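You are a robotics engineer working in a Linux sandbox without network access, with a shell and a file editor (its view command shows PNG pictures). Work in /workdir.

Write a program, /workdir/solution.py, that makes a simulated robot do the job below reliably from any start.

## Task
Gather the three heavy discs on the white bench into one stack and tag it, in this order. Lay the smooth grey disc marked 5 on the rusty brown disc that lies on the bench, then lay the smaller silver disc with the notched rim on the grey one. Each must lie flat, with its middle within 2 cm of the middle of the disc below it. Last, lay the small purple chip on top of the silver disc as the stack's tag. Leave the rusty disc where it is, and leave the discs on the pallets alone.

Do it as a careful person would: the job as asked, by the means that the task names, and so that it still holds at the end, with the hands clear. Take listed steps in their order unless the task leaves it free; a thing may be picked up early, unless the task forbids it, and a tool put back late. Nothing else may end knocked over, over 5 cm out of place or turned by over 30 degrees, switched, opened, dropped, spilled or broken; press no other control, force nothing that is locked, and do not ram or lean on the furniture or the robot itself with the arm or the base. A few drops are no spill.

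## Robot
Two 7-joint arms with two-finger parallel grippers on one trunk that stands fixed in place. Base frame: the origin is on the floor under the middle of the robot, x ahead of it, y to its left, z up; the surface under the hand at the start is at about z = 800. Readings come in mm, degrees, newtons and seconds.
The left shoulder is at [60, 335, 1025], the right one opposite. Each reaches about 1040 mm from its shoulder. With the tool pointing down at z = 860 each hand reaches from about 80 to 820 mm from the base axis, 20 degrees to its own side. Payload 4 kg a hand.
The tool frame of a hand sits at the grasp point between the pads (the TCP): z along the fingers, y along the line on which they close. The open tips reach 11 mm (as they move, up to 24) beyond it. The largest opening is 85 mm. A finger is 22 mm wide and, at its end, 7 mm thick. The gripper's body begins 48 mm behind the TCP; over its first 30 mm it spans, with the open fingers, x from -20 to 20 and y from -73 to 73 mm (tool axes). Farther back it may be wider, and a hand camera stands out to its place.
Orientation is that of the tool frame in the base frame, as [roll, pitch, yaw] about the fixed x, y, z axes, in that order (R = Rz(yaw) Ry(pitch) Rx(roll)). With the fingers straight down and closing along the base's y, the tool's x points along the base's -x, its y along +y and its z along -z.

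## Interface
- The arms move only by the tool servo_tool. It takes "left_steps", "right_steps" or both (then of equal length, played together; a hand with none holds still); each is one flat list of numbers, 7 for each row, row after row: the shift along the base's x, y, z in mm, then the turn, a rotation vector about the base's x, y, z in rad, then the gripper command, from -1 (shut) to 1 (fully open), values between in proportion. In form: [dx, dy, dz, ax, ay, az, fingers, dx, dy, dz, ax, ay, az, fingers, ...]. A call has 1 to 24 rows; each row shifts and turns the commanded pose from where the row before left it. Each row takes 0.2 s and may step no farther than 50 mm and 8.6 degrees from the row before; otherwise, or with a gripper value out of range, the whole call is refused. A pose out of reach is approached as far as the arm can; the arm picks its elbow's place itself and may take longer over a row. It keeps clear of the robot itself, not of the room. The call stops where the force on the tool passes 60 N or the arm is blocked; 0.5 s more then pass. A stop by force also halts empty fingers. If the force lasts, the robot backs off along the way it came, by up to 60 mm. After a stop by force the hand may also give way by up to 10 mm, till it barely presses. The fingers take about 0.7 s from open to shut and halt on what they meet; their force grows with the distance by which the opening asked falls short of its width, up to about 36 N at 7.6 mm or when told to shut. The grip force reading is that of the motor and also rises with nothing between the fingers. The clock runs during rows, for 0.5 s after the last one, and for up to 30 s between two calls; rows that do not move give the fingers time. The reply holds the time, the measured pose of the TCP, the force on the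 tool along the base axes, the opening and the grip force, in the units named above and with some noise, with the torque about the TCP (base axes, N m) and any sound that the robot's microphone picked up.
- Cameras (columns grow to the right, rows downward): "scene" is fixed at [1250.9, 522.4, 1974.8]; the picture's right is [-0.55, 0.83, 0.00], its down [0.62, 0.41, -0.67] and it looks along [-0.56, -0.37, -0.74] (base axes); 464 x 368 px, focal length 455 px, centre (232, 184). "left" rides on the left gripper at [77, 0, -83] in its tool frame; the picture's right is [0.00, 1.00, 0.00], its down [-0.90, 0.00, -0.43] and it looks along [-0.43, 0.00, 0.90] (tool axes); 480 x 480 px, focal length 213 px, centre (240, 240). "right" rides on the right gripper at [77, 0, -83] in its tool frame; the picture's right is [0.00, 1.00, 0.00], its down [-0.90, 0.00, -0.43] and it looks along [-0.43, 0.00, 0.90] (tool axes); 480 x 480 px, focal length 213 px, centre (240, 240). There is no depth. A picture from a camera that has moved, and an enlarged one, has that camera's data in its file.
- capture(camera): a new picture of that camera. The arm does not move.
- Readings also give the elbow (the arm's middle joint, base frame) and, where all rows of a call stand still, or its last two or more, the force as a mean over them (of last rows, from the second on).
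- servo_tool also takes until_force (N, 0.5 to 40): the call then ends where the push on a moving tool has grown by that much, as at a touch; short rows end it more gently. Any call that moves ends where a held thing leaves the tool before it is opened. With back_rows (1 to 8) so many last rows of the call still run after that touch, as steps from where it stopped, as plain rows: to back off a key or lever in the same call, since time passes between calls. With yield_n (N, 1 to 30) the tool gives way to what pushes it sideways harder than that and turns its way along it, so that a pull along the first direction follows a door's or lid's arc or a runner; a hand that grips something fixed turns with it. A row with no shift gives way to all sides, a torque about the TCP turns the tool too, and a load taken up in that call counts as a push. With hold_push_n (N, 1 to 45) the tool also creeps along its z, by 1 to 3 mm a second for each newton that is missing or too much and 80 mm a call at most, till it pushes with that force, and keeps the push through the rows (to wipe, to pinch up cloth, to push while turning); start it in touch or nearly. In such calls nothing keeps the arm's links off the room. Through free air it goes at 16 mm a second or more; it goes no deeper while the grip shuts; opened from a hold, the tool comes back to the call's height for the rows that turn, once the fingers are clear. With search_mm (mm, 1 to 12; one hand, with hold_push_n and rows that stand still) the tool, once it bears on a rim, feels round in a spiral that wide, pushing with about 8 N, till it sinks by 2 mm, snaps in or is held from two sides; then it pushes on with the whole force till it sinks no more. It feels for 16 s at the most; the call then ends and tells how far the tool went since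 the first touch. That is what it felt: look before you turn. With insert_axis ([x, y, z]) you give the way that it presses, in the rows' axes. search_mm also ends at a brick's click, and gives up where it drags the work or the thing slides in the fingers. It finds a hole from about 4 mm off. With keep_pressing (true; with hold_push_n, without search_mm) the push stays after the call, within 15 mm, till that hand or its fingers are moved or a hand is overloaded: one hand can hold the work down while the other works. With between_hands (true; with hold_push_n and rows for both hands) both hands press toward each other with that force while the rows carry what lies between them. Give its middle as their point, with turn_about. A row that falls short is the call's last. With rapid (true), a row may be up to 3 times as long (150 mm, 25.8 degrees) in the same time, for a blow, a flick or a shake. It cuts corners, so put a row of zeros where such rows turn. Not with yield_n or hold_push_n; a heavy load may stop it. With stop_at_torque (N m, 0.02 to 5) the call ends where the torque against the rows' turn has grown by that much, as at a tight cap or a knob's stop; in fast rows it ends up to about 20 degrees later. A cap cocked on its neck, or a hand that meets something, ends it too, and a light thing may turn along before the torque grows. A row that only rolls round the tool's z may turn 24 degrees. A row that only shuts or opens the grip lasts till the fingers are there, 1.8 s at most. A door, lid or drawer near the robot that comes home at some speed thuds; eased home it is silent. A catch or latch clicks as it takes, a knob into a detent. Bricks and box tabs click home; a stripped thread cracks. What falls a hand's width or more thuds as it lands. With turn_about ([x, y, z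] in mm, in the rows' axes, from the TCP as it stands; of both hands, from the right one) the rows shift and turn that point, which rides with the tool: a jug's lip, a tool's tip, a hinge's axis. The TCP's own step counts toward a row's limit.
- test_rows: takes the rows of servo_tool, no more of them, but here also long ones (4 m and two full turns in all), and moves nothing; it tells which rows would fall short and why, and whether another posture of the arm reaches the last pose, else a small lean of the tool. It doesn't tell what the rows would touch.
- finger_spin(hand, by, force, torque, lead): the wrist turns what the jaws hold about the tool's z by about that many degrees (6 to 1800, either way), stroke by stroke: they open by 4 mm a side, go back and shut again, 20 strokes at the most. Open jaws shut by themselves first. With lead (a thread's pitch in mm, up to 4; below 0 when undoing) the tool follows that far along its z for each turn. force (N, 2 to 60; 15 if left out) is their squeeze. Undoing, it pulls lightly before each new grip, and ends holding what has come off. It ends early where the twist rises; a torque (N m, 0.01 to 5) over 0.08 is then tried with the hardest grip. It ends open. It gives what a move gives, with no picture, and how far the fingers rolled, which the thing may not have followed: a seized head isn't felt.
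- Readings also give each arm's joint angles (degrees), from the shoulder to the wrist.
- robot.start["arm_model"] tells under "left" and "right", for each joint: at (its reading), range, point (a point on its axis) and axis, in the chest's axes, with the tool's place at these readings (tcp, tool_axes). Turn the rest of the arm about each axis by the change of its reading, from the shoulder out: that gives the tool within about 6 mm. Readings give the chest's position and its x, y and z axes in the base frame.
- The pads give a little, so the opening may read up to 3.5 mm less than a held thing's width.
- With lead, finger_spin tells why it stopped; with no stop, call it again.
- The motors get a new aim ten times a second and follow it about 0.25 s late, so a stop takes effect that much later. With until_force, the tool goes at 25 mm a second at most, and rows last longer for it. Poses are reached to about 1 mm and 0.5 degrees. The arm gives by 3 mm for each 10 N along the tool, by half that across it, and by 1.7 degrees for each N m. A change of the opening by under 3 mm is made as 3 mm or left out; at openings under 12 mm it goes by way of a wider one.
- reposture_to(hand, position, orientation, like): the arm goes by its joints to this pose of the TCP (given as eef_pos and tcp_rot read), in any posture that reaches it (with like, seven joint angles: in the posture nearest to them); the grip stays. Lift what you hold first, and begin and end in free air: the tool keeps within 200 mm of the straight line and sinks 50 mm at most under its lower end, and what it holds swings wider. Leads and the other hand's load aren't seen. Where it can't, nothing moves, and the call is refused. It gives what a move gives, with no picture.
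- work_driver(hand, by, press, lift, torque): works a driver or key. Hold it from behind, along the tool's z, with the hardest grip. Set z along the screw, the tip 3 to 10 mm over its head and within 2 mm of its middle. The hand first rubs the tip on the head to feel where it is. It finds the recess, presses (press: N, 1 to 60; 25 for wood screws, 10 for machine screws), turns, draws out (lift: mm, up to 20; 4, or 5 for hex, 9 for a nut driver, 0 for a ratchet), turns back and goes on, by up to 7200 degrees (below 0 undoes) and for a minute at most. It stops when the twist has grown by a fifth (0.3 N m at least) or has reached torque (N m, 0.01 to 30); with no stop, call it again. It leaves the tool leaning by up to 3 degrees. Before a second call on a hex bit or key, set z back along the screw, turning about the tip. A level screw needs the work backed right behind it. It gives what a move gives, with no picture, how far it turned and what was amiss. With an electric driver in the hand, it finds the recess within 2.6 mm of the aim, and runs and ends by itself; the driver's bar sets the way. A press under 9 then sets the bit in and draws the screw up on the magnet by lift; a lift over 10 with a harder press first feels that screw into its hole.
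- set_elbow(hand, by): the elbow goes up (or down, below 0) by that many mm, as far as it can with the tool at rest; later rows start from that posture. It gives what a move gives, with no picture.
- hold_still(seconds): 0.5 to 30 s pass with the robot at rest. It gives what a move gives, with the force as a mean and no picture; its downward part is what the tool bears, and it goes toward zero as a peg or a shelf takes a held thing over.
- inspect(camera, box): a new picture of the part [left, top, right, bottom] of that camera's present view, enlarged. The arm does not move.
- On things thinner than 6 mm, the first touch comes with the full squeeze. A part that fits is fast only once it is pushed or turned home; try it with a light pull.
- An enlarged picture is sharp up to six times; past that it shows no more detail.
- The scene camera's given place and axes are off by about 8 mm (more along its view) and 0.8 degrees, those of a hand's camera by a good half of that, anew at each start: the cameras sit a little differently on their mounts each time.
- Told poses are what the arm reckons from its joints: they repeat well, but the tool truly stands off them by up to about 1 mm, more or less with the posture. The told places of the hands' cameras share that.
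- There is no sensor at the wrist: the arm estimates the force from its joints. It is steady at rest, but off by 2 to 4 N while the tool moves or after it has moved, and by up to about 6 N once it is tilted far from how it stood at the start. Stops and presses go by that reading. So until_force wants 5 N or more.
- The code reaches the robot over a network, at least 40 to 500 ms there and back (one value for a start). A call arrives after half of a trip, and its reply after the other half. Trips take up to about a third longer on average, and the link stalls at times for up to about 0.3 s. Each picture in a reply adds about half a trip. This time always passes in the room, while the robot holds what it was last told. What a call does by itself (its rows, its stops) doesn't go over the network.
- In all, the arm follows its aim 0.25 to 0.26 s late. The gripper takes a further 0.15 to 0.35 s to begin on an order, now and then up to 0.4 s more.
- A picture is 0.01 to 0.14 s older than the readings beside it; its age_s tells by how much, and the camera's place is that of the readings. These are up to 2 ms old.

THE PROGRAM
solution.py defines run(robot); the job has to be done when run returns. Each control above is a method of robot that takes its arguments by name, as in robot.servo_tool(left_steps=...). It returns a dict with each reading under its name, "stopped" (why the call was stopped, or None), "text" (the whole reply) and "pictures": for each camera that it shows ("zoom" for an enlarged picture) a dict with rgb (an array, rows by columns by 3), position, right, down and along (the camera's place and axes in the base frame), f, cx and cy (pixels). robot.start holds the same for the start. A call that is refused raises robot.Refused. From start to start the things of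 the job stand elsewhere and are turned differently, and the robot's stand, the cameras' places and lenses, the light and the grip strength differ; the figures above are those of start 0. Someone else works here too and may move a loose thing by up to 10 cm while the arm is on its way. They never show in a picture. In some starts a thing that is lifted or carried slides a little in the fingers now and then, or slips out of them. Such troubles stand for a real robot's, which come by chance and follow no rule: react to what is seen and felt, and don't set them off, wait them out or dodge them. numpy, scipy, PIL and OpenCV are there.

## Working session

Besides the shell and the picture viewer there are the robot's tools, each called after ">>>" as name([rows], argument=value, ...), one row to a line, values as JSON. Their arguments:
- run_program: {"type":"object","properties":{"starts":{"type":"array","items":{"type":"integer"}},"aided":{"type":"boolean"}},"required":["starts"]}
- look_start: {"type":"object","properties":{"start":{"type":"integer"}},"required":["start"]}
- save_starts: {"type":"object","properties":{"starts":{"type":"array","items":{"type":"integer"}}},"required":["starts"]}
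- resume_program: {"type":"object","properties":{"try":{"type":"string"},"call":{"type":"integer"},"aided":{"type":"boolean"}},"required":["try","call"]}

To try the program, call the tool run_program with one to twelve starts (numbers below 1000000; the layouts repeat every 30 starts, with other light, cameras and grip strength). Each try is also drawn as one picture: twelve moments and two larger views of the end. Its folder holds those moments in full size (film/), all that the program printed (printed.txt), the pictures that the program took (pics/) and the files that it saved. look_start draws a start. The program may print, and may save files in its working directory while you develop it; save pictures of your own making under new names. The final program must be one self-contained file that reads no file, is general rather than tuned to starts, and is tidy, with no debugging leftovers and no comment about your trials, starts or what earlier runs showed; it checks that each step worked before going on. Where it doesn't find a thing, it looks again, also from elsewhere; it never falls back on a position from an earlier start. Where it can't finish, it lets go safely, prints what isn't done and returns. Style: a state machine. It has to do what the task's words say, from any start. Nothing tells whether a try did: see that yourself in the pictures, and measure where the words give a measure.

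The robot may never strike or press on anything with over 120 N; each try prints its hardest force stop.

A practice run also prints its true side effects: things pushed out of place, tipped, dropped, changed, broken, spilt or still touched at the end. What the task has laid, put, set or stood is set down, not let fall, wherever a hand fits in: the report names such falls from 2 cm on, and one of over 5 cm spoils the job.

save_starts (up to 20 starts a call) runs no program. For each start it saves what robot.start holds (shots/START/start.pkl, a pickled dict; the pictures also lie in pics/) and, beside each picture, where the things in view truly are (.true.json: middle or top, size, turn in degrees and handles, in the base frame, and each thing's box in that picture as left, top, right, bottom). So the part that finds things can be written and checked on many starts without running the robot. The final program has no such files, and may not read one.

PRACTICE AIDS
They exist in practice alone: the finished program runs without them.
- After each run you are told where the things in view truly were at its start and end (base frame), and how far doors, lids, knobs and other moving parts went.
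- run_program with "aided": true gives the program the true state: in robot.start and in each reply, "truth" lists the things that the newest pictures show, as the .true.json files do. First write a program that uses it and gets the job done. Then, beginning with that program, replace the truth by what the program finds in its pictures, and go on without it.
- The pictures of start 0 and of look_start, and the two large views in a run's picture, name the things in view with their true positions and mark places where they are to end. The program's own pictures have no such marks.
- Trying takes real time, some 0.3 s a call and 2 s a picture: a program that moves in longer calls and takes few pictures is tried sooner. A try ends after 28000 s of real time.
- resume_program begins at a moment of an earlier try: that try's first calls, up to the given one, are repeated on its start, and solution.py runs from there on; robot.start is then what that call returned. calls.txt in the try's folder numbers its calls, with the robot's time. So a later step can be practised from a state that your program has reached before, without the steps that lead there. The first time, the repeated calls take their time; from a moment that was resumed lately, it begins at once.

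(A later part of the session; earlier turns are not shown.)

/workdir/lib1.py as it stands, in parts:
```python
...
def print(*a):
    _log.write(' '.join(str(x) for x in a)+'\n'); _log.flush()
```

```bash
cd /workdir && sed -n 560,1130p solution.py
```

```text
        return (self.arm.pose.xyz - self.arm.pose.turn @ self.turn.T @ self.offset)[:2]

    def holds(self):
        return abs(self.arm.gap - wall(self.disc)) < 5.0

    def follow(self, course, part, **options):
        """Take the disc through a part of its course. Returns whether it got there.

        The aims make up for the arm's give. Under load the hand tips a little less than the disc,
        so that the outer finger bears with its tip and not on the rim's top edge.
        """
        arm, poses = self.arm, self.pose(course.lies)
        turned = np.degrees(norm(course.lies.turn[:, :, 2] - course.lies.turn[0, :, 2]))
        lag = tipped(np.full(len(turned), self.side), -np.minimum(LAG * course.pulls[:, 2], turned))
        aims = list(map(Pose, poses.xyz + course.pulls * GIVE, lag @ poses.turn))

        def shortfall():
            return np.maximum(poses.xyz[part][-1] - arm.pose.xyz, [-np.inf, -np.inf, 0.0])

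        if arm.move(*aims[part], **options) or not self.holds():
            return False
        if 2.0 < norm(shortfall()) < 15.0 and arm.move(shifted(arm.aim, shortfall()), **options):
            return False
        return self.holds() and norm(shortfall()) < 7.0


def finger_room(other):
    """How far a disc's rim must stay from another thing for an open finger to fit between."""
    return 16.0 + 0.45 * max(other.height, 18.0)


def flat(places, height):
    return Lie(at_height(places, BENCH_Z + height), np.tile(np.eye(3), (len(places), 1, 1)))


def drag_course(disc, path, height):
    """Slide a disc flat along a path."""
    lengths = np.concatenate([[0.0], np.cumsum(norm(np.diff(path, axis=0)))])
    stations = np.linspace(0.0, lengths[-1], STATIONS)
    places = np.column_stack([np.interp(stations, lengths, path[:, k]) for k in range(2)])
    way = heading(bearing(np.gradient(places, axis=0)))
    return Course(flat(places, height), at_height(FRICTION * disc.weight * way, 0.0))


RAISED = 4


def lean_course(disc, xy, stack, side):
    """Raise one side of the disc (the first RAISED lies), then pull it that way until it overlaps the stack."""
    way, reach = heading(side), stack.radius + disc.radius - OVERLAP
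    ahead, aside = (stack.xy - xy) @ way, abs((stack.xy - xy) @ heading(side + 90.0))
    slant = np.arcsin(min(aside / reach, 0.95))
    overlap_arc = np.arccos((reach ** 2 + disc.radius ** 2 - stack.radius ** 2) / (2 * reach * disc.radius))
    tilt = np.arcsin(min((stack.height + 10.0) / disc.radius / (1 + np.cos(slant + overlap_arc)), 0.6))
    travel = ahead - reach * np.cos(slant) + disc.radius * (1 - np.cos(tilt))
    tilts = np.concatenate([np.linspace(0.0, tilt, RAISED), np.full(4, tilt)])
    travels = np.concatenate([np.zeros(RAISED), np.linspace(0.25, 1.0, 4) * travel])
    places = xy + (travels - disc.radius * (1 - np.cos(tilts)))[:, None] * way
    lies = Lie(at_height(places, BENCH_Z + disc.radius * np.sin(tilts)),
               tipped(np.full(len(tilts), side), np.degrees(tilts)))
    lift = disc.weight * disc.radius / (disc.radius + grip_radius(disc))
    return Course(lies, at_height(FRICTION * (disc.weight - lift) * (travels > 0)[:, None] * way, lift))


def slide_course(disc, xy, stack):
    """Lift the trailing edge of a leaning disc until it is level, then push it to the middle."""
    level = drag_course(disc, np.array([xy, stack.xy]), stack.height)
    overhang = np.maximum(norm(level.lies.base[:, :2] - stack.xy) - stack.radius, 0.0)
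    lifts = disc.weight * overhang / (overhang + grip_radius(disc)) + 3.0
    pulls = level.pulls * (1 - lifts / disc.weight)[:, None] + lifts[:, None] * UP
    pulls[0, :2] = 0.0
    start = resting(disc, xy, stack)
    return Course(Lie(np.vstack([start.base, level.lies.base]), np.vstack([start.turn[None], level.lies.turn])),
                  np.vstack([pulls[0], pulls]))


def choose_grip(arms, disc, course, sides, others=()):
    """The plan that takes the disc farthest along the course with the least effort, or None."""
    plans = []
    for side in sides:
        finger = course.lies.base[:, :2] + (disc.radius + 12.0) * heading(side)
        free = np.ones(len(finger), bool)
        for other in others:
            free &= norm(finger - other.xy) > other.radius + finger_room(other) - 7.0
        askew = course.pulls[:, :2] @ np.column_stack([heading(side), heading(side + 90.0)]) / 15.0
        for arm, lean in product(arms, (0.0, -10.0, 10.0, -20.0, 20.0)):
            grip = Grip(arm, disc, side, lean, course.lies)
            poses = grip.pose(course.lies)
            strain = arm.strain(poses, course.pulls)
            hover = arm.strain(shifted(poses, -HOVER * poses.turn[:, :, 2]))
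            count = np.argmin(np.append(free & (strain < MOST_STRAIN) & np.isfinite(hover), False))
            if count > 1:
                excess = np.maximum(strain[:count].max() - [EASY_STRAIN, HIGH_STRAIN], 0.0)
                cost = (excess @ [0.7, 1.5] + (0.06 + 0.01 * course.pulls[:, 2].max()) * abs(lean)
                        + 4.0 * np.max(askew[:count, 1] ** 2) - 0.3 * askew[:count, 0].mean()
                        + 8.0 * (1 - count / len(free)) + 1.0 * (count < len(free)))
                plans.append(Plan(grip, count, cost))
    return cheapest(plans)


def routes(disc, start, goals, others, edge):
    """The shortest paths for a disc over the bench to each goal: (length, path) or None."""
    keep_off = [other.radius + disc.radius + 14.0 for other in others]
    corners = [other.xy + (distance + 4.0) * heading(np.arange(0.0, 360.0, 15.0))
               for other, distance in zip(others, keep_off)]
    nodes = np.vstack([start, goals, *corners])
    usable = (nodes[:, 0] > edge + 45.0) & (nodes[:, 0] < edge + BENCH_DEPTH - disc.radius)
    joined = np.ones((len(nodes), len(nodes)), bool)
    for other, distance in zip(others, keep_off):
        usable &= norm(nodes - other.xy) >= distance
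        least = np.full(len(nodes), distance)
        least[0] = min(distance, norm(start - other.xy)) - 0.5
        joined &= distance_to_segment(other.xy, nodes[:, None], nodes[None]) >= least[:, None]
    lengths, before = dijkstra((norm(nodes[:, None] - nodes[None]) + 1.0) * (joined & usable),
                               indices=0, return_predecessors=True)
    found = []
    for goal in range(1, len(goals) + 1):
        path = [goal]
        while path[0] > 0:
            path.insert(0, before[path[0]])
        found.append((lengths[goal], nodes[path]) if path[0] == 0 else None)
    return found


def plan_lean(arms, disc, xy, stack, others, edge, margin=0.0):
    """The plan to lean the disc on the stack from xy, or None if the place doesn't allow it.

    A grip askew to the stack needs more tilt, but may be nearer to the shoulder.
    """
    distance = norm(stack.xy - xy)
    if not -2.0 < distance - stack.radius - disc.radius - finger_room(stack) < 22.0 or xy[0] < edge + 35.0 + margin:
        return None
    plans = []
    for slant in (0.0, -25.0, 25.0, -45.0, 45.0, -60.0, 60.0):
        aside = (stack.radius + disc.radius - OVERLAP) * heading(slant)[1]
        side = bearing(stack.xy - xy) + np.degrees(np.arcsin(aside / distance))
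        course = lean_course(disc, xy, stack, side)
        end, tilt = course.lies.base[-1, :2], np.degrees(np.arccos(course.lies.turn[-1, 2, 2]))
        heels = np.vstack([xy - disc.radius * heading(side),
                           end - disc.radius * heading(side - np.linspace(0.0, slant, 4))])
        if tilt > 22.0 or heels[:, 0].min() < edge + 8.0 + margin or any(
                distance_to_segment(other.xy, xy, end) < other.radius + disc.radius + 5.0 + margin for other in others):
            continue
        plan = choose_grip(arms, disc, course, [side], others)
        after = plan and plan.count == len(course.pulls) and plan_slide(arms, disc, end, stack, others)
        if after:
            plans.append(plan._replace(cost=plan.cost + 0.4 * after.cost + 0.02 * abs(slant)))
    return cheapest(plans)


def plan_slide(arms, disc, xy, stack, others):
    """The plan to slide a leaning disc at least so far that it stays on the stack, or None."""
    course = slide_course(disc, xy, stack)
    plan = choose_grip(arms, disc, course, [bearing(xy - stack.xy)], others)
    if plan is None or norm(course.lies.base[plan.count - 1, :2] - stack.xy) > stack.radius - 25.0:
        return None
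    return plan


Staging = namedtuple("Staging", "path cost")


def plan_staging(arms, disc, xy, stack, others, edge):
    """The path to the best place beside the stack to lean the disc from, or None."""
    spots = stack.xy + (stack.radius + disc.radius + finger_room(stack) + 4.0) * heading(np.arange(0.0, 360.0, 5.0))
    options = []
    for spot, route in zip(spots, routes(disc, xy, spots, [stack, *others], edge)):
        plan = route and plan_lean(arms, disc, spot, stack, others, edge, margin=8.0)
        if plan:
            options.append(Staging(route[1], plan.cost + route[0] / 250.0))
    return cheapest(options)


TAG_RADIUS = 36.0

# The arm for the chip, the width between its pads, the tool's turn at both ends, and where to lay it.
ChipPlan = namedtuple("ChipPlan", "arm width pick_turn lay_turn spot cost")


def pinch_pose(xy, z, turn, gap):
    """The pose at which the finger tips stand about xy, with their lowest corner at the height z."""
    tips = at_height(xy, z + FINGER_WIDTH / 2 * abs(turn[2, 0]))
    return Pose(tips - tip_reach(gap) * turn[:, 2], turn)


def plan_chip(arms, chip, stack):
    """How to take the chip and lay it on the ring of the stack's top."""
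    plans = []
    for arm, (width, offset), lean in product(arms, ((CHIP[1], 90.0), (CHIP[0], 0.0)), (0.0, -9.0, 9.0, -18.0, 18.0)):
        closing = chip.yaw + offset
        pick = pinch_pose(chip.xy, chip.z, arm.tool_turn(closing, lean, chip.xy), width)
        fingers = chip.xy + np.outer([-1, 1], (width / 2 + 20.0) * heading(closing))
        cramped = max(stack.radius + 30.0 - norm(fingers - stack.xy).min(), 0.0)
        for around, twist in product((0.0, -35.0, 35.0), np.arange(-90.0, 91.0, 30.0)):
            spot = stack.xy + TAG_RADIUS * heading(bearing(chip.xy - stack.xy) + around)
            turn = yawed(twist) @ pick.turn
            lay = pinch_pose(spot, BENCH_Z + stack.height, turn, width)
            strain = max(arm.strain(backed_off(pose, by)) for pose in (pick, lay) for by in (0.0, HOVER))
            if strain < MOST_STRAIN and np.allclose(turn, arm.tool_turn(closing + twist, lean, spot)):
                cost = abs(lean) + 0.1 * width + 0.02 * (abs(around) + abs(twist)) + cramped + 0.1 * strain
                plans.append(ChipPlan(arm, width, pick.turn, turn, spot, cost))
    if not plans:
        raise Setback("the chip is out of reach")
    return cheapest(plans)


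# ---------------------------------------------------------------- the job

LOOKOUTS = ((490.0, 300.0), (520.0, 90.0), (520.0, 500.0), (420.0, 200.0))
CALIBRATION_VIEWS = ((0.0, 1090.0), (0.0, 1000.0), (0.0, 935.0), (85.0, 935.0), (170.0, 935.0))
SEARCH_RANGE = 140.0
CENTRED, DISPLACED = 8.0, 14.0
LEAST_OVERLAP = 8.0
MOST_TRIES = 14


class Job:
    """The state machine. Each state is a method that returns the next one, or None at the end."""

    def __init__(self, robot):
        self.arms = (Arm(robot, "left"), Arm(robot, "right"))
        self.edge = None
        self.places = {}
        self.supports = {}
        self.chip = None
        self.chip_plan = None
        self.chip_misses = 0
        self.upright_chip = None
        self.stacked = 1
        self.tagged = False

    # -- what is known

    @property
    def disc(self):
        """The disc that is to go on the stack next."""
        return ORDER[self.stacked]

    @property
    def stack(self):
        return self.stack_of(ORDER[:self.stacked])

    def stack_of(self, discs):
        return Stack(self.places[discs[-1]], discs[-1].radius, sum(disc.height for disc in discs))

    def offset(self, disc):
        """How far a disc's middle is from that of the disc that belongs below it."""
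        return norm(self.places[disc] - self.places[ORDER[ORDER.index(disc) - 1]])

    def possible_supports(self, disc):
        """The stack and its lower parts, as far as the disc could lie or lean on them."""
        supports = []
        for count, below in enumerate(ORDER[:ORDER.index(disc)], start=1):
            if below not in self.places or supports and self.offset(below) > supports[-1].radius:
                break
            supports.append(self.stack_of(ORDER[:count]))
        return supports or [None]

    def lie(self, disc):
        return resting(disc, self.places[disc], self.supports[disc])

    def loose_things(self):
        things = [Stack(self.places[disc], disc.radius, disc.height) for disc in ORDER[self.stacked + 1:]]
        return things + [Stack(self.chip.xy, norm(np.array(CHIP[:2])) / 2, CHIP[2])]

    # -- looking

    def track_disc(self, view, disc):
        """Find a disc at or around the place where it should be, and note where it is."""
        places = grid_around(self.places[disc], SEARCH_RANGE, 4.0)
        sighting = find_disc(view, disc, places, self.possible_supports(disc), self.places[disc])
        if sighting is None:
            raise Setback(f"the {disc.name} is not where it was")
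        self.places[disc], self.supports[disc] = sighting.xy, sighting.support
        return sighting

    def inspect_discs(self, arm):
        """Measure the disc in work anew, and its neighbours if they are in plain view."""
        view = arm.look()
        for disc in ORDER[self.stacked - 1:]:
            in_view = view.edge_support(circle(self.lie(disc), disc.radius, disc.height, 24))[1].mean() > 0.6
            if disc is self.disc or in_view and norm(self.places[disc] - self.places[self.disc]) > 130.0:
                self.track_disc(view, disc)

    def search_chip(self, view, xs, ys):
        """Look for the chip on the bench and, once the stack is complete, on its top."""
        chip = find_chip(view, xs, ys, BENCH_Z)
        if self.stacked == len(ORDER):
            top = self.stack
            around = np.arange(-top.radius - 45.0, top.radius + 45.0, 2.0)
            on_top = find_chip(view, top.xy[0] + around, top.xy[1] + around, BENCH_Z + top.height)
            if on_top.score > LEAST_MATCH and norm(on_top.xy - top.xy) < top.radius:
                chip = on_top
        if chip.score < LEAST_MATCH:
            return None
        around = np.arange(-60.0, 60.0)
        return find_chip(view, chip.xy[0] + around, chip.xy[1] + around, chip.z)

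    def inspect_chip(self, arm):
        around = np.arange(-SEARCH_RANGE - 30.0, SEARCH_RANGE + 30.0, 2.0)
        chip = self.search_chip(arm.look(), self.chip.xy[0] + around, self.chip.xy[1] + around)
        if chip is None:
            raise Setback("the chip is not where it was")
        self.chip = chip

    def search_bench(self, views):
        """Look all over the bench for the things that aren't in the stack. Returns their sightings by name."""
        xs, ys = np.arange(self.edge, self.edge + BENCH_DEPTH + 20.0, 4.0), np.arange(-680.0, 760.0, 4.0)
        places = grid(xs, ys).reshape(-1, 2)
        work_begun = all(arm.calibrated for arm in self.arms)
        sightings = {}
        for disc in ORDER[self.stacked:] if work_begun else ORDER:
            supports, expected = self.possible_supports(disc), self.places.get(disc)
            sighting = best_of(find_disc(view, disc, places, supports, expected) for view in views)
            if sighting:
                self.places[disc], self.supports[disc] = sighting.xy, sighting.support
            sightings[disc.name] = sighting
        sightings["chip"] = best_of(self.search_chip(view, xs, ys) for view in views)
        self.chip = sightings["chip"] or self.chip
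        return sightings

    # -- handling

    def bring(self, arm, pose):
        """Send an empty, open hand to a pose, with the other one out of its way."""
        for other in self.arms:
            if other is not arm and norm(other.pose.xyz - other.rest.xyz) > 10.0:
                other.travel(other.rest)
        arm.travel(pose)

    def take(self, plan):
        """Look from above and pinch the disc. Returns False if things have moved and the plan is stale."""
        if plan is None:
            raise Setback(f"no grip on the {self.disc.name} is within reach")
        grip, arm, disc = plan.grip, plan.grip.arm, self.disc
        self.bring(arm, backed_off(grip.pose(self.lie(disc)), HOVER))
        arm.swing_elbow_out()
        before = {other: self.lie(other).base for other in ORDER}
        self.inspect_discs(arm)
        if any(norm(self.lie(other).base - before[other]) > 8.0 for other in ORDER):
            return False
        pose = grip.pose(self.lie(disc))
        arm.set_fingers(min(wall(disc) + 15.0, OPEN))
        if arm.move(backed_off(pose, 32.0)) or arm.move(pose, stride=5.0, until_force=10.0):
            raise Setback(f"the fingers met something on their way down to the {disc.name}")
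        arm.set_fingers(0.0)
        if not grip.holds():
            raise Setback(f"the fingers did not close on the wall of the {disc.name}")
        return True

    def set_down(self, grip, support):
        """Ease the held disc onto the bench or its support, let go and look at the outcome."""
        arm, disc = grip.arm, self.disc
        arm.set_fingers(0.0)
        self.places[disc], self.supports[disc] = grip.disc_middle(), support
        if grip.holds():
            arm.move(grip.pose(self.lie(disc)), stride=6.0)
        arm.let_go()
        self.inspect_discs(arm)
        return self.choose_step

    def drag(self, waypoints, support, others):
        """Slide the disc flat over the bench or its support, as far as one grip can take it."""
        def course():
            path = np.vstack([self.places[self.disc], waypoints])
            return drag_course(self.disc, path, support.height if support else 0.0)

        plan = choose_grip(self.arms, self.disc, course(), np.arange(0.0, 360.0, 15.0), others)
        if not self.take(plan):
            return self.choose_step
        plan.grip.follow(course(), slice(plan.count), stride=16.0)
        return self.set_down(plan.grip, support)

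    # -- states

    def prepare(self):
        """Put both arms into a known posture, clear of the bench."""
        for arm in self.arms:
            arm.unfold()
        return self.survey

    def survey(self):
        """Find the bench's edge, the loose discs and the chip, from more places while there is doubt."""
        views, sightings = [], {"bench": None}
        for x, y in LOOKOUTS:
            for arm in self.arms:
                self.bring(arm, Pose(np.array([x, y * arm.outward, 1150.0]), tipped(0.0, 15.0) @ FINGERS_DOWN))
                views.append(arm.look())
            self.edge = self.edge or find_bench_edge(views)
            if self.edge:
                sightings = self.search_bench(views)
                if all(sighting and sighting.score > SURE_MATCH for sighting in sightings.values()):
                    break
        if self.stacked == len(ORDER) and (sightings["chip"] is None or self.chip_misses > 1):
            self.upright_chip = find_upright_chip(views, self.stack.xy)
            if self.upright_chip is not None:
                return self.topple_chip
        for name, sighting in sightings.items():
            if sighting is None:
                raise Setback(f"the {name} was not found")
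        return self.calibrate

    def calibrate(self):
        """Measure how each hand camera sits, from views of one disc with the hand turned differently."""
        for arm in (arm for arm in self.arms if not arm.calibrated):
            disc = min((RUSTY, GREY), key=lambda disc: norm(self.places[disc] - arm.shoulder[:2]))
            views, sightings, mount = [], [], arm.mount
            for twist, height in CALIBRATION_VIEWS:
                away = self.places[disc] - arm.shoulder[:2]
                xy = arm.shoulder[:2] + min(norm(away) - 40.0, 620.0) * heading(bearing(away))
                self.bring(arm, Pose(at_height(xy, height), yawed(bearing(away) + twist * arm.outward) @ FINGERS_DOWN))
                views.append(arm.look())
                views[-1].remount(mount)
                sightings.append(self.track_disc(views[-1], disc))
                mount, scatter = fit_mount(views, sightings, disc)
                if scatter > 1.5:
                    raise Setback(f"the views of the {disc.name} do not agree")
            arm.mount, arm.calibrated = mount, True
            self.track_disc(views[2], disc)
        return self.choose_step

    def choose_step(self):
        """Tell from where the discs lie what has to be done next; a displaced one is centred anew."""
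        if self.stacked > 1 and self.offset(ORDER[self.stacked - 1]) > DISPLACED:
            self.stacked -= 1
        if self.stacked == len(ORDER):
            return self.check_chip
        distance, support = self.offset(self.disc), self.supports[self.disc]
        overlap = self.stack.radius + self.disc.radius - distance
        if overlap < LEAST_OVERLAP or support is None or support.height < self.stack.height:
            return self.stage
        if distance < CENTRED:
            self.stacked += 1
            return self.choose_step
        return self.centre if distance < self.stack.radius else self.slide

    def stage(self):
        """Drag the disc toward the best place beside the stack, unless it lies well enough."""
        setting = (self.arms, self.disc, self.places[self.disc], self.stack, self.loose_things(), self.edge)
        here, best = plan_lean(*setting), plan_staging(*setting)
        if here and (best is None or here.cost < best.cost + 0.8):
            return self.lean
        if best is None:
            raise Setback(f"there is no place to lift the {self.disc.name} from")
        return self.drag(best.path[1:], None, [self.stack, *self.loose_things()])

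    def lean(self):
        """Raise the disc's leading edge and rest it on the stack."""
        plan = plan_lean(self.arms, self.disc, self.places[self.disc], self.stack, self.loose_things(), self.edge)
        if not self.take(plan):
            return self.choose_step
        course = lean_course(self.disc, self.places[self.disc], self.stack, plan.grip.side)
        if plan.grip.follow(course, slice(RAISED), stride=6.0):
            plan.grip.follow(course, slice(RAISED, None), stride=8.0, until_force=15.0)
        return self.set_down(plan.grip, self.stack)

    def slide(self):
        """Lift the leaning disc's trailing edge and push it onto the stack."""
        plan = plan_slide(self.arms, self.disc, self.places[self.disc], self.stack, self.loose_things())
        if not self.take(plan):
            return self.choose_step
        course = slide_course(self.disc, self.places[self.disc], self.stack)
        if plan.grip.follow(course, slice(2), stride=5.0):
            plan.grip.follow(course, slice(2, plan.count), stride=10.0)
        return self.set_down(plan.grip, self.stack)

    def centre(self):
        """Bring the disc that lies on the stack to its middle."""
        return self.drag([self.stack.xy], self.stack, self.loose_things())

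    def check_chip(self):
        """The job is done once the chip is seen lying on the ring of the stack's top."""
        self.tagged = self.chip.z > BENCH_Z and 22.0 < norm(self.chip.xy - self.stack.xy) < self.stack.radius - 22.0
        return None if self.tagged else self.pick_chip

    def pick_chip(self):
        """Look from above and pinch the chip by its edges, the tips bearing lightly on what it lies on."""
        plan, before = plan_chip(self.arms, self.chip, self.stack), self.chip
        arm = plan.arm
        self.chip_misses += 1
        self.bring(arm, backed_off(pinch_pose(self.chip.xy, self.chip.z, plan.pick_turn, OPEN), HOVER))
        self.inspect_chip(arm)
        if norm(self.chip.xy - before.xy) > 20.0:
            return self.check_chip
        self.chip_plan = plan = plan_chip([arm], self.chip, self.stack)
        opening = plan.width + 18.0
        arm.set_fingers(opening)
        pose = pinch_pose(self.chip.xy, self.chip.z, plan.pick_turn, opening)
        arm.travel(backed_off(pose, 60.0))
        level = arm.touch_down(pose)
        if level is None or abs(level) > 2.5:
            raise Setback("the fingers did not come down beside the chip")
        arm.move(pinch_pose(self.chip.xy, self.chip.z + level - 1.8, plan.pick_turn, plan.width))
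        arm.set_fingers(0.0)
        if abs(arm.gap - plan.width) > 5.0:
            raise Setback("the fingers did not close on the chip")
        self.chip_misses = 0
        return self.lay_chip

    def lay_chip(self):
        """Carry the chip low to the stack, rise there, and set it down on the ring."""
        plan, top = self.chip_plan, self.stack
        arm, level, away = plan.arm, BENCH_Z + top.height, self.chip.xy - top.xy
        near, nearer = (top.xy + min(norm(away), top.radius + gap) * heading(bearing(away)) for gap in (85.0, 50.0))
        way = ((self.chip.xy, self.chip.z + 10.0, plan.pick_turn), (near, self.chip.z + 10.0, plan.pick_turn),
               (nearer, level + 10.0, plan.pick_turn), (plan.spot, level + 10.0, plan.lay_turn))
        stopped = arm.move(*(pinch_pose(*point, plan.width) for point in way), stride=25.0)
        if stopped or abs(arm.gap - plan.width) > 5.0:
            raise Setback("the chip slipped out")
        if arm.touch_down(pinch_pose(plan.spot, level, plan.lay_turn, plan.width)) is None:
            raise Setback("the top of the stack is not where it should be")
        arm.move(shifted(arm.pose, 0.3 * UP))
        arm.let_go()
        self.inspect_chip(arm)
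        return self.check_chip

    def topple_chip(self):
        """Brush past the stack with shut fingers, so that a chip that stands or leans there falls flat."""
        away = self.upright_chip - self.places[GREY]
        aim = self.places[GREY] + max(norm(away), GREY.radius + 20.0) * heading(bearing(away))
        way = heading(bearing(away) + 90.0)
        if way[0] * (self.edge + BENCH_DEPTH / 2 - aim[0]) < 0.0:
            way = -way
        arm = min(self.arms, key=lambda arm: norm(aim - arm.shoulder[:2]))
        turn = arm.tool_turn(bearing(away), 0.0, aim)
        start, end = (pinch_pose(aim + by * way, BENCH_Z + 7.0, turn, 0.0) for by in (-55.0, 40.0))
        self.bring(arm, backed_off(start, HOVER))
        arm.set_fingers(0.0)
        if not arm.move(start, stride=5.0, until_force=8.0):
            arm.move(end, stride=20.0)
        arm.let_go()
        self.chip_misses = 0
        return self.survey

    def recover(self):
        """Free any hand that is down at the work, then look at everything anew."""
        for arm in self.arms:
            if arm.pose.xyz[2] < BENCH_Z + HOVER:
                arm.let_go()
        return self.survey

    # -- ending

    def finish(self):
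        """Leave both hands open and clear of the work."""
        self.recover()
        for arm in self.arms:
            arm.move(arm.rest)

    def report(self):
        left = [f"laying the {disc.name} on the stack" for disc in ORDER[self.stacked:]]
        left += [] if self.tagged else ["tagging the stack with the chip"]
        return "Not done: " + ", ".join(left) + "." if left else "The discs are stacked and tagged."


def run(robot):
    job = Job(robot)
    tries = Counter()
    state = job.prepare
    while state is not None:
        tries[state.__name__, job.stacked] += 1
        if state != job.choose_step and tries[state.__name__, job.stacked] > MOST_TRIES:
            break
        try:
            state = state()
        except (Setback, robot.Refused) as setback:
            print(f"Setback: {setback}.")
            state = job.recover
    with suppress(Setback, robot.Refused):
        job.finish()
    print(job.report())
```

>>> run_program(starts=[569985,617868,392241,403803,358355,388261,754627,588644,43590,711316,816950,327507])

```text
start 569985: the program ran to its end; ended at 271 s after 144 calls; force stops 0; side effects: none; picture: runs/031_start569985/film.png
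truly, at the start (base frame, mm): steel disc middle [608.0, -143.0, 809.0], turned 13.0 degrees; rusty disc middle [572.0, 124.0, 809.0], turned 82.0 degrees; turned disc middle [628.0, -380.0, 808.0], turned -18.0 degrees; plastic chip middle [762.0, 204.0, 801.0], turned -63.0 degrees
truly, at the end (base frame, mm): steel disc middle [571.0, 125.0, 828.0], turned 11.0 degrees; rusty disc middle [572.0, 124.0, 809.0], turned 82.0 degrees; turned disc middle [571.0, 125.0, 845.0], turned -18.0 degrees; plastic chip middle [603.0, 140.0, 854.0], turned -63.0 degrees; lot card middle [530.0, -680.0, 800.0], its own corners [[489.0, -619.0, 800.0], [495.0, -745.0, 800.0], [571.0, -742.0, 800.0], [564.0, -615.0, 801.0]], 100% lying open; ink pad middle [650.0, -690.0, 808.0], turned 0.0 degrees
The discs are stacked and tagged.

start 617868: the program ran to its end; ended at 257 s after 137 calls; force stops 0; side effects: none; picture: runs/031_start617868/film.png
truly, at the start (base frame, mm): steel disc middle [635.0, -171.0, 809.0], turned -19.0 degrees; rusty disc middle [613.0, 96.0, 809.0], turned -146.0 degrees; turned disc middle [604.0, -499.0, 808.0], turned 71.0 degrees; plastic chip middle [730.0, 379.0, 801.0], turned -93.0 degrees
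truly, at the end (base frame, mm): steel disc middle [615.0, 96.0, 828.0], turned -24.0 degrees; rusty disc middle [613.0, 96.0, 809.0], turned -146.0 degrees; turned disc middle [621.0, 95.0, 845.0], turned 68.0 degrees; plastic chip middle [634.0, 131.0, 854.0], turned -93.0 degrees; bore plug middle [530.0, 640.0, 857.0], turned -90.0 degrees; oiling brush middle [520.0, 798.0, 909.0], turned -90.0 degrees; lot card middle [480.0, -730.0, 800.0], its own corners [[439.0, -669.0, 800.0], [445.0, -795.0, 800.0], [521.0, -792.0, 800.0], [514.0, -665.0, 801.0]], 100% lying open; brush pot middle [520.0, 770.0, 855.0], turned -90.0 degrees; magnet knob middle [691.0, 701.0, 833.0], turned to -55.0 degrees (shut -55.0, open 55.0); ink pad middle [600.0, -740.0, 808.0], turned 0.0 degrees; demagnetiser switch middle [709.0, -711.0, 839.0], turned to 8.0 degrees (shut 8.0, open -8.0); hand magnet middle [730.0, 700.0, 868.0], turned -90.0 degrees
truly, parts that move: magnet knob turns from -55 (shut) to 55 (open) degrees: -55 at the start, -55 to -55 on the way, -55 at the end; demagnetiser switch turns from 8 (shut) to -8 (open) degrees: 8 at the start, 8 to 8 on the way, 8 at the end
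The discs are stacked and tagged.

start 392241: the program ran to its end; ended at 383 s after 183 calls; force stops 0; side effects: none; picture: runs/031_start392241/film.png
truly, at the start (base frame, mm): steel disc middle [703.0, -60.0, 809.0], turned 82.0 degrees; rusty disc middle [617.0, 188.0, 809.0], turned 175.0 degrees; turned disc middle [630.0, -410.0, 808.0], turned 49.0 degrees; plastic chip middle [522.0, 411.0, 801.0], turned -57.0 degrees
truly, at the end (base frame, mm): steel disc middle [619.0, 185.0, 828.0], turned 81.0 degrees; rusty disc middle [617.0, 188.0, 809.0], turned 175.0 degrees; turned disc middle [625.0, 183.0, 845.0], turned 50.0 degrees; plastic chip middle [611.0, 218.0, 854.0], turned -54.0 degrees; lot card middle [530.0, -630.0, 800.0], its own corners [[489.0, -569.0, 800.0], [495.0, -695.0, 800.0], [571.0, -692.0, 800.0], [565.0, -565.0, 801.0]], 100% lying open; ink pad middle [650.0, -640.0, 808.0], turned 0.0 degrees; demagnetiser switch middle [759.0, -611.0, 839.0], turned to 8.0 degrees (shut 8.0, open -8.0); lot card middle [530.0, -790.0, 801.0], its own corners [[494.0, -725.0, 800.0], [490.0, -852.0, 800.0], [566.0, -855.0, 800.0], [570.0, -728.0, 800.0]], 100% lying open
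truly, parts that move: demagnetiser switch turns from 8 (shut) to -8 (open) degrees: 8 at the start, 8 to 8 on the way, 8 at the end
Setback: the fingers did not close on the chip.
The discs are stacked and tagged.

start 403803: the program ran to its end; ended at 276 s after 144 calls; force stops 0; side effects: none; picture: runs/031_start403803/film.png
truly, at the start (base frame, mm): steel disc middle [590.0, -166.0, 809.0], turned 1.0 degrees; rusty disc middle [668.0, 180.0, 809.0], turned 80.0 degrees; turned disc middle [660.0, -369.0, 808.0], turned 87.0 degrees; plastic chip middle [702.0, 504.0, 801.0], turned -58.0 degrees
truly, at the end (base frame, mm): steel disc middle [672.0, 179.0, 828.0], turned 2.0 degrees; rusty disc middle [668.0, 180.0, 809.0], turned 80.0 degrees; turned disc middle [674.0, 177.0, 845.0], turned 81.0 degrees; plastic chip middle [677.0, 214.0, 854.0], turned -57.0 degrees; bore plug middle [580.0, 690.0, 857.0], turned -90.0 degrees; lot card middle [530.0, -680.0, 800.0], its own corners [[489.0, -619.0, 800.0], [495.0, -745.0, 800.0], [571.0, -742.0, 800.0], [564.0, -615.0, 801.0]], 100% lying open; ink pad middle [650.0, -690.0, 808.0], turned 0.0 degrees; oiling brush middle [570.0, 848.0, 909.0], turned -90.0 degrees; brush pot middle [570.0, 820.0, 855.0], turned -90.0 degrees
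truly, parts that move: magnet knob turns from -55 (shut) to 55 (open) degrees: -55 at the start, -55 to -55 on the way, -55 at the end
The discs are stacked and tagged.

start 358355: the program ran to its end; ended at 298 s after 142 calls; force stops 0; side effects: none; picture: runs/031_start358355/film.png
truly, at the start (base frame, mm): steel disc middle [635.0, -167.0, 809.0], turned -111.0 degrees; rusty disc middle [687.0, 125.0, 809.0], turned -166.0 degrees; turned disc middle [552.0, -463.0, 808.0], turned -74.0 degrees; plastic chip middle [554.0, 352.0, 801.0], turned 7.0 degrees
truly, at the end (base frame, mm): steel disc middle [690.0, 126.0, 828.0], turned -111.0 degrees; rusty disc middle [687.0, 125.0, 809.0], turned -166.0 degrees; turned disc middle [686.0, 129.0, 845.0], turned -64.0 degrees; plastic chip middle [666.0, 163.0, 854.0], turned 7.0 degrees; bore plug middle [580.0, 640.0, 857.0], turned -90.0 degrees; lot card middle [530.0, -730.0, 800.0], its own corners [[489.0, -669.0, 800.0], [495.0, -795.0, 800.0], [571.0, -792.0, 800.0], [564.0, -665.0, 801.0]], 100% lying open
The discs are stacked and tagged.

start 388261: the program ran to its end; ended at 302 s after 160 calls; force stops 0; side effects: none; picture: runs/031_start388261/film.png
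truly, at the start (base frame, mm): steel disc middle [623.0, -51.0, 809.0], turned -106.0 degrees; rusty disc middle [752.0, 203.0, 809.0], turned -80.0 degrees; turned disc middle [579.0, -395.0, 808.0], turned 78.0 degrees; plastic chip middle [677.0, 551.0, 801.0], turned -2.0 degrees
truly, at the end (base frame, mm): steel disc middle [754.0, 197.0, 828.0], turned -110.0 degrees; rusty disc middle [752.0, 203.0, 809.0], turned -80.0 degrees; turned disc middle [758.0, 197.0, 845.0], turned 85.0 degrees; plastic chip middle [750.0, 231.0, 854.0], turned -32.0 degrees; lot card middle [530.0, -630.0, 800.0], its own corners [[489.0, -569.0, 800.0], [495.0, -695.0, 800.0], [571.0, -692.0, 800.0], [565.0, -565.0, 801.0]], 100% lying open; bore plug middle [580.0, 740.0, 857.0], turned -90.0 degrees; ink pad middle [650.0, -640.0, 808.0], turned 0.0 degrees; demagnetiser switch middle [759.0, -611.0, 839.0], turned to 8.0 degrees (shut 8.0, open -8.0); lot card middle [530.0, -790.0, 801.0], its own corners [[494.0, -725.0, 800.0], [490.0, -852.0, 800.0], [566.0, -855.0, 800.0], [570.0, -728.0, 800.0]], 100% lying open
truly, parts that move: demagnetiser switch turns from 8 (shut) to -8 (open) degrees: 8 at the start, 8 to 8 on the way, 8 at the end
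The discs are stacked and tagged.

start 754627: the program ran to its end; ended at 307 s after 158 calls; force stops 0; side effects: none; picture: runs/031_start754627/film.png
truly, at the start (base frame, mm): steel disc middle [537.0, -214.0, 809.0], turned -164.0 degrees; rusty disc middle [528.0, 104.0, 809.0], turned -63.0 degrees; turned disc middle [535.0, -467.0, 808.0], turned 171.0 degrees; plastic chip middle [573.0, 364.0, 801.0], turned 115.0 degrees
truly, at the end (base frame, mm): steel disc middle [528.0, 107.0, 828.0], turned -164.0 degrees; rusty disc middle [528.0, 104.0, 809.0], turned -63.0 degrees; turned disc middle [526.0, 113.0, 845.0], turned 174.0 degrees; plastic chip middle [528.0, 150.0, 854.0], turned 108.0 degrees; bore plug middle [530.0, 640.0, 857.0], turned -90.0 degrees; lot card middle [480.0, -730.0, 800.0], its own corners [[439.0, -669.0, 800.0], [445.0, -795.0, 800.0], [521.0, -792.0, 800.0], [514.0, -665.0, 801.0]], 100% lying open; ink pad middle [600.0, -740.0, 808.0], turned 0.0 degrees; demagnetiser switch middle [709.0, -711.0, 839.0], turned to 8.0 degrees (shut 8.0, open -8.0); hand magnet middle [730.0, 700.0, 868.0], turned -90.0 degrees
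truly, parts that move: magnet knob turns from -55 (shut) to 55 (open) degrees: -55 at the start, -55 to -55 on the way, -55 at the end; demagnetiser switch turns from 8 (shut) to -8 (open) degrees: 8 at the start, 8 to 8 on the way, 8 at the end
Setback: the fingers did not close on the chip.
The discs are stacked and tagged.

start 588644: the program ran to its end; ended at 253 s after 142 calls; force stops 0; side effects: none; picture: runs/031_start588644/film.png
truly, at the start (base frame, mm): steel disc middle [462.0, -142.0, 809.0], turned -100.0 degrees; rusty disc middle [552.0, 115.0, 809.0], turned 33.0 degrees; turned disc middle [555.0, -480.0, 808.0], turned -81.0 degrees; plastic chip middle [591.0, 318.0, 801.0], turned -156.0 degrees
truly, at the end (base frame, mm): steel disc middle [553.0, 116.0, 828.0], turned -96.0 degrees; rusty disc middle [552.0, 115.0, 809.0], turned 33.0 degrees; turned disc middle [553.0, 118.0, 845.0], turned -82.0 degrees; plastic chip middle [558.0, 152.0, 854.0], turned -156.0 degrees; bore plug middle [480.0, 640.0, 857.0], turned -90.0 degrees; lot card middle [430.0, -730.0, 800.0], its own corners [[389.0, -669.0, 800.0], [395.0, -795.0, 800.0], [471.0, -792.0, 800.0], [464.0, -665.0, 801.0]], 100% lying open; hand magnet middle [680.0, 700.0, 868.0], turned -90.0 degrees; demagnetiser switch middle [659.0, -711.0, 839.0], turned to 8.0 degrees (shut 8.0, open -8.0); ink pad middle [550.0, -740.0, 808.0], turned 0.0 degrees
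truly, parts that move: magnet knob turns from -55 (shut) to 55 (open) degrees: -55 at the start, -55 to -55 on the way, -55 at the end; demagnetiser switch turns from 8 (shut) to -8 (open) degrees: 8 at the start, 8 to 8 on the way, 8 at the end
The discs are stacked and tagged.

start 43590: the program ran to its end; ended at 294 s after 162 calls; force stops 0; side effects: none; picture: runs/031_start43590/film.png
truly, at the start (base frame, mm): steel disc middle [669.0, -243.0, 809.0], turned -84.0 degrees; rusty disc middle [600.0, 65.0, 809.0], turned 117.0 degrees; turned disc middle [650.0, -488.0, 808.0], turned 95.0 degrees; plastic chip middle [476.0, 447.0, 801.0], turned 13.0 degrees
truly, at the end (base frame, mm): steel disc middle [604.0, 63.0, 828.0], turned -85.0 degrees; rusty disc middle [600.0, 65.0, 809.0], turned 117.0 degrees; turned disc middle [607.0, 63.0, 845.0], turned 99.0 degrees; plastic chip middle [597.0, 99.0, 854.0], turned 12.0 degrees; bore plug middle [530.0, 640.0, 857.0], turned -90.0 degrees; oiling brush middle [520.0, 798.0, 909.0], turned -90.0 degrees; lot card middle [480.0, -730.0, 800.0], its own corners [[439.0, -669.0, 800.0], [445.0, -795.0, 800.0], [521.0, -792.0, 800.0], [514.0, -665.0, 801.0]], 100% lying open; brush pot middle [520.0, 770.0, 855.0], turned -90.0 degrees; magnet knob middle [691.0, 701.0, 833.0], turned to -55.0 degrees (shut -55.0, open 55.0); ink pad middle [600.0, -740.0, 808.0], turned 0.0 degrees; demagnetiser switch middle [709.0, -711.0, 839.0], turned to 8.0 degrees (shut 8.0, open -8.0); hand magnet middle [730.0, 700.0, 868.0], turned -90.0 degrees
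truly, parts that move: magnet knob turns from -55 (shut) to 55 (open) degrees: -55 at the start, -55 to -55 on the way, -55 at the end; demagnetiser switch turns from 8 (shut) to -8 (open) degrees: 8 at the start, 8 to 8 on the way, 8 at the end
The discs are stacked and tagged.

start 711316: the program ran to its end; ended at 351 s after 176 calls; force stops 0; side effects: none; picture: runs/031_start711316/film.png
truly, at the start (base frame, mm): steel disc middle [676.0, -183.0, 809.0], turned 96.0 degrees; rusty disc middle [741.0, 79.0, 809.0], turned 171.0 degrees; turned disc middle [712.0, -442.0, 808.0], turned 41.0 degrees; plastic chip middle [511.0, 275.0, 801.0], turned 68.0 degrees
truly, at the end (base frame, mm): steel disc middle [745.0, 77.0, 828.0], turned 96.0 degrees; rusty disc middle [741.0, 79.0, 809.0], turned 171.0 degrees; turned disc middle [747.0, 78.0, 845.0], turned 40.0 degrees; plastic chip middle [724.0, 104.0, 854.0], turned 101.0 degrees; bore plug middle [580.0, 690.0, 857.0], turned -90.0 degrees; lot card middle [530.0, -680.0, 800.0], its own corners [[489.0, -619.0, 800.0], [495.0, -745.0, 800.0], [571.0, -742.0, 800.0], [564.0, -615.0, 801.0]], 100% lying open; ink pad middle [650.0, -690.0, 808.0], turned 0.0 degrees; oiling brush middle [570.0, 848.0, 909.0], turned -90.0 degrees
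truly, parts that move: demagnetiser switch turns from 8 (shut) to -8 (open) degrees: 8 at the start, 8 to 8 on the way, 8 at the end
Setback: the fingers did not close on the chip.
The discs are stacked and tagged.

start 816950: the program ran to its end; ended at 307 s after 146 calls; force stops 0; side effects: none; picture: runs/031_start816950/film.png
truly, at the start (base frame, mm): steel disc middle [630.0, -43.0, 809.0], turned 177.0 degrees; rusty disc middle [470.0, 204.0, 809.0], turned -59.0 degrees; turned disc middle [464.0, -364.0, 808.0], turned -45.0 degrees; plastic chip middle [489.0, 416.0, 801.0], turned 0.0 degrees
truly, at the end (base frame, mm): steel disc middle [472.0, 203.0, 828.0], turned 174.0 degrees; rusty disc middle [470.0, 205.0, 809.0], turned -59.0 degrees; turned disc middle [473.0, 206.0, 845.0], turned -46.0 degrees; plastic chip middle [476.0, 242.0, 854.0], turned -33.0 degrees; lot card middle [430.0, -630.0, 800.0], its own corners [[389.0, -569.0, 800.0], [395.0, -695.0, 800.0], [471.0, -692.0, 800.0], [465.0, -565.0, 801.0]], 100% lying open; ink pad middle [550.0, -640.0, 808.0], turned 0.0 degrees; demagnetiser switch middle [659.0, -611.0, 839.0], turned to 8.0 degrees (shut 8.0, open -8.0); bore plug middle [480.0, 740.0, 857.0], turned -90.0 degrees; lot card middle [430.0, -790.0, 801.0], its own corners [[394.0, -725.0, 800.0], [390.0, -852.0, 800.0], [466.0, -855.0, 800.0], [470.0, -728.0, 800.0]], 100% lying open; rubber stamp middle [530.0, -800.0, 837.0], turned -90.0 degrees; demagnetiser start key middle [659.0, -764.0, 840.0], slid to -0.0 (shut 0.0, open 4.0)
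truly, parts that move: demagnetiser switch turns from 8 (shut) to -8 (open) degrees: 8 at the start, 8 to 8 on the way, 8 at the end; demagnetiser start key slides from 0 (shut) to 4 (open) mm: -0 at the start, -0 to -0 on the way, -0 at the end
The discs are stacked and tagged.

start 327507: the program ran to its end; ended at 264 s after 143 calls; force stops 0; side effects: none; picture: runs/031_start327507/film.png
truly, at the start (base frame, mm): steel disc middle [504.0, -137.0, 809.0], turned -38.0 degrees; rusty disc middle [615.0, 143.0, 809.0], turned 148.0 degrees; turned disc middle [535.0, -455.0, 808.0], turned 160.0 degrees; plastic chip middle [511.0, 489.0, 801.0], turned -117.0 degrees
truly, at the end (base frame, mm): steel disc middle [615.0, 147.0, 828.0], turned -35.0 degrees; rusty disc middle [616.0, 144.0, 809.0], turned 148.0 degrees; turned disc middle [615.0, 150.0, 845.0], turned 162.0 degrees; plastic chip middle [602.0, 184.0, 854.0], turned -117.0 degrees; bore plug middle [480.0, 690.0, 857.0], turned -90.0 degrees; lot card middle [430.0, -680.0, 800.0], its own corners [[389.0, -619.0, 800.0], [395.0, -745.0, 800.0], [471.0, -741.0, 800.0], [465.0, -615.0, 801.0]], 100% lying open; demagnetiser switch middle [660.0, -661.0, 839.0], turned to 8.0 degrees (shut 8.0, open -8.0); ink pad middle [550.0, -690.0, 808.0], turned 0.0 degrees; brush pot middle [470.0, 820.0, 855.0], turned -90.0 degrees
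truly, parts that move: magnet knob turns from -55 (shut) to 55 (open) degrees: -55 at the start, -55 to -55 on the way, -55 at the end; demagnetiser switch turns from 8 (shut) to -8 (open) degrees: 8 at the start, 8 to 8 on the way, 8 at the end
The discs are stacked and tagged.
```

View /workdir/runs/031_start392241/film.png

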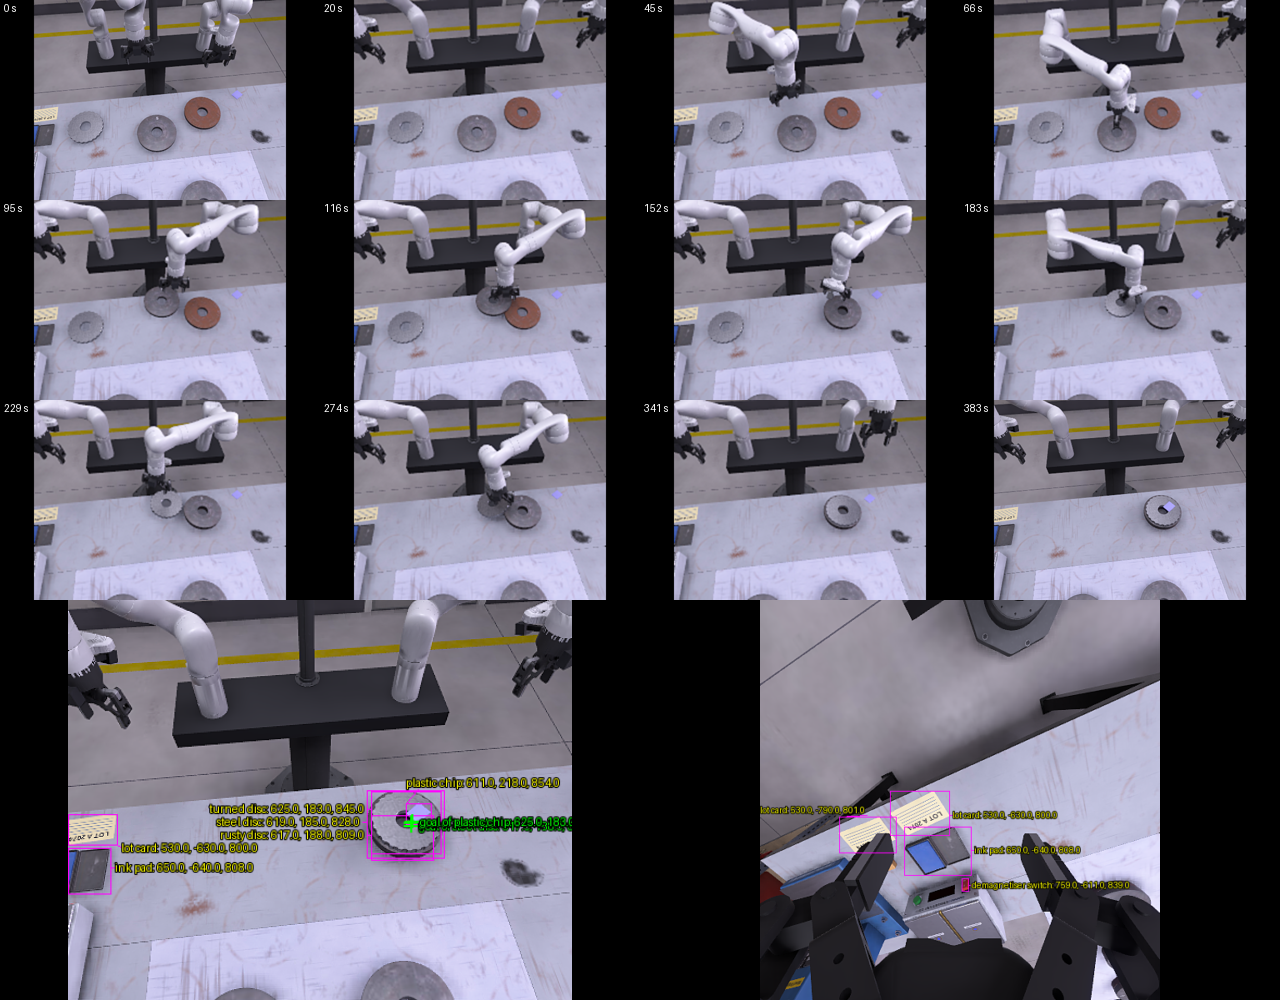

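```bash
cd /workdir && ls shots | tr '\n' ' ' && ls shots/500000 shots/500000/pics && python3 - <<'E'
import json
d=json.load(open('shots/500000/pics/000_left.true.json'))
print(json.dumps(d)[:1500])
E
cat pv.py; tail -30 runs/031_start392241/calls.txt | cut -c1-200
```

```text
0 1 10 11 12 13 14 15 16 17 18 19 2 20 21 22 23 24 25 26 27 28 29 3 4 5 500000 500001 500002 500003 500004 500005 500006 500007 500008 500009 500010 500011 500012 500013 500014 500015 500016 500017 500018 500019 6 7 8 9 shots/500000:
pics
start.pkl

shots/500000/pics:
000_left.json
000_left.png
000_left.true.json
000_right.json
000_right.png
000_right.true.json
000_scene.json
000_scene.png
000_scene.true.json
{"time_s": 0.0, "things": [{"name": "steel disc", "centre": [630.0, -43.0, 809.0], "size": [193.0, 193.0, 18.0], "yaw": 177.0, "tilt": 0, "foot_top_z": [800.0, 818.0], "box": [9, 232, 125, 322]}, {"name": "rusty disc", "centre": [470.0, 204.0, 809.0], "size": [189.0, 189.0, 18.0], "yaw": -59.0, "tilt": 0, "foot_top_z": [800.0, 818.0], "box": [128, 125, 255, 251]}, {"name": "turned disc", "centre": [464.0, -364.0, 808.0], "size": [174.0, 174.0, 16.0], "yaw": -45.0, "tilt": 0, "foot_top_z": [800.0, 816.0]}, {"name": "plastic chip", "centre": [489.0, 416.0, 801.0], "size": [50.0, 40.0, 3.0], "yaw": 0.0, "tilt": 0, "foot_top_z": [800.0, 803.0], "box": [312, 189, 343, 220]}]}
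import sys
from PIL import Image,ImageDraw
d=sys.argv[2]; ims=[]
for n in sys.argv[3:]:
    im=Image.open(f'runs/{d}/pics/{n}.png').convert('RGB'); ImageDraw.Draw(im).text((4,4),n,fill=(255,255,0)); ims.append(im)
c=int(sys.argv[1]); M=Image.new('RGB',(480*c,480*((len(ims)+c-1)//c)))
for k,i in enumerate(ims): M.paste(i,(k%c*480,k//c*480))
M.save('pics/m.png')
154 326.3 s servo_tool
155 328.6 s servo_tool
156 329.8 s servo_tool
157 332.0 s servo_tool
158 333.9 s servo_tool
159 336.1 s servo_tool
160 340.5 s servo_tool
161 340.9 s capture
162 343.1 s servo_tool
163 345.1 s servo_tool
164 345.4 s capture
165 348.7 s servo_tool
166 352.3 s servo_tool
167 352.6 s capture
168 355.5 s servo_tool
169 356.8 s servo_tool
170 358.4 s servo_tool
171 360.5 s servo_tool
172 361.8 s servo_tool
173 363.8 s servo_tool
174 367.1 s servo_tool
175 368.3 s servo_tool
176 370.3 s servo_tool
177 371.6 s servo_tool
178 373.4 s servo_tool
179 375.2 s servo_tool
180 377.0 s servo_tool
181 377.3 s capture
182 381.4 s servo_tool
183 382.6 s servo_tool
```

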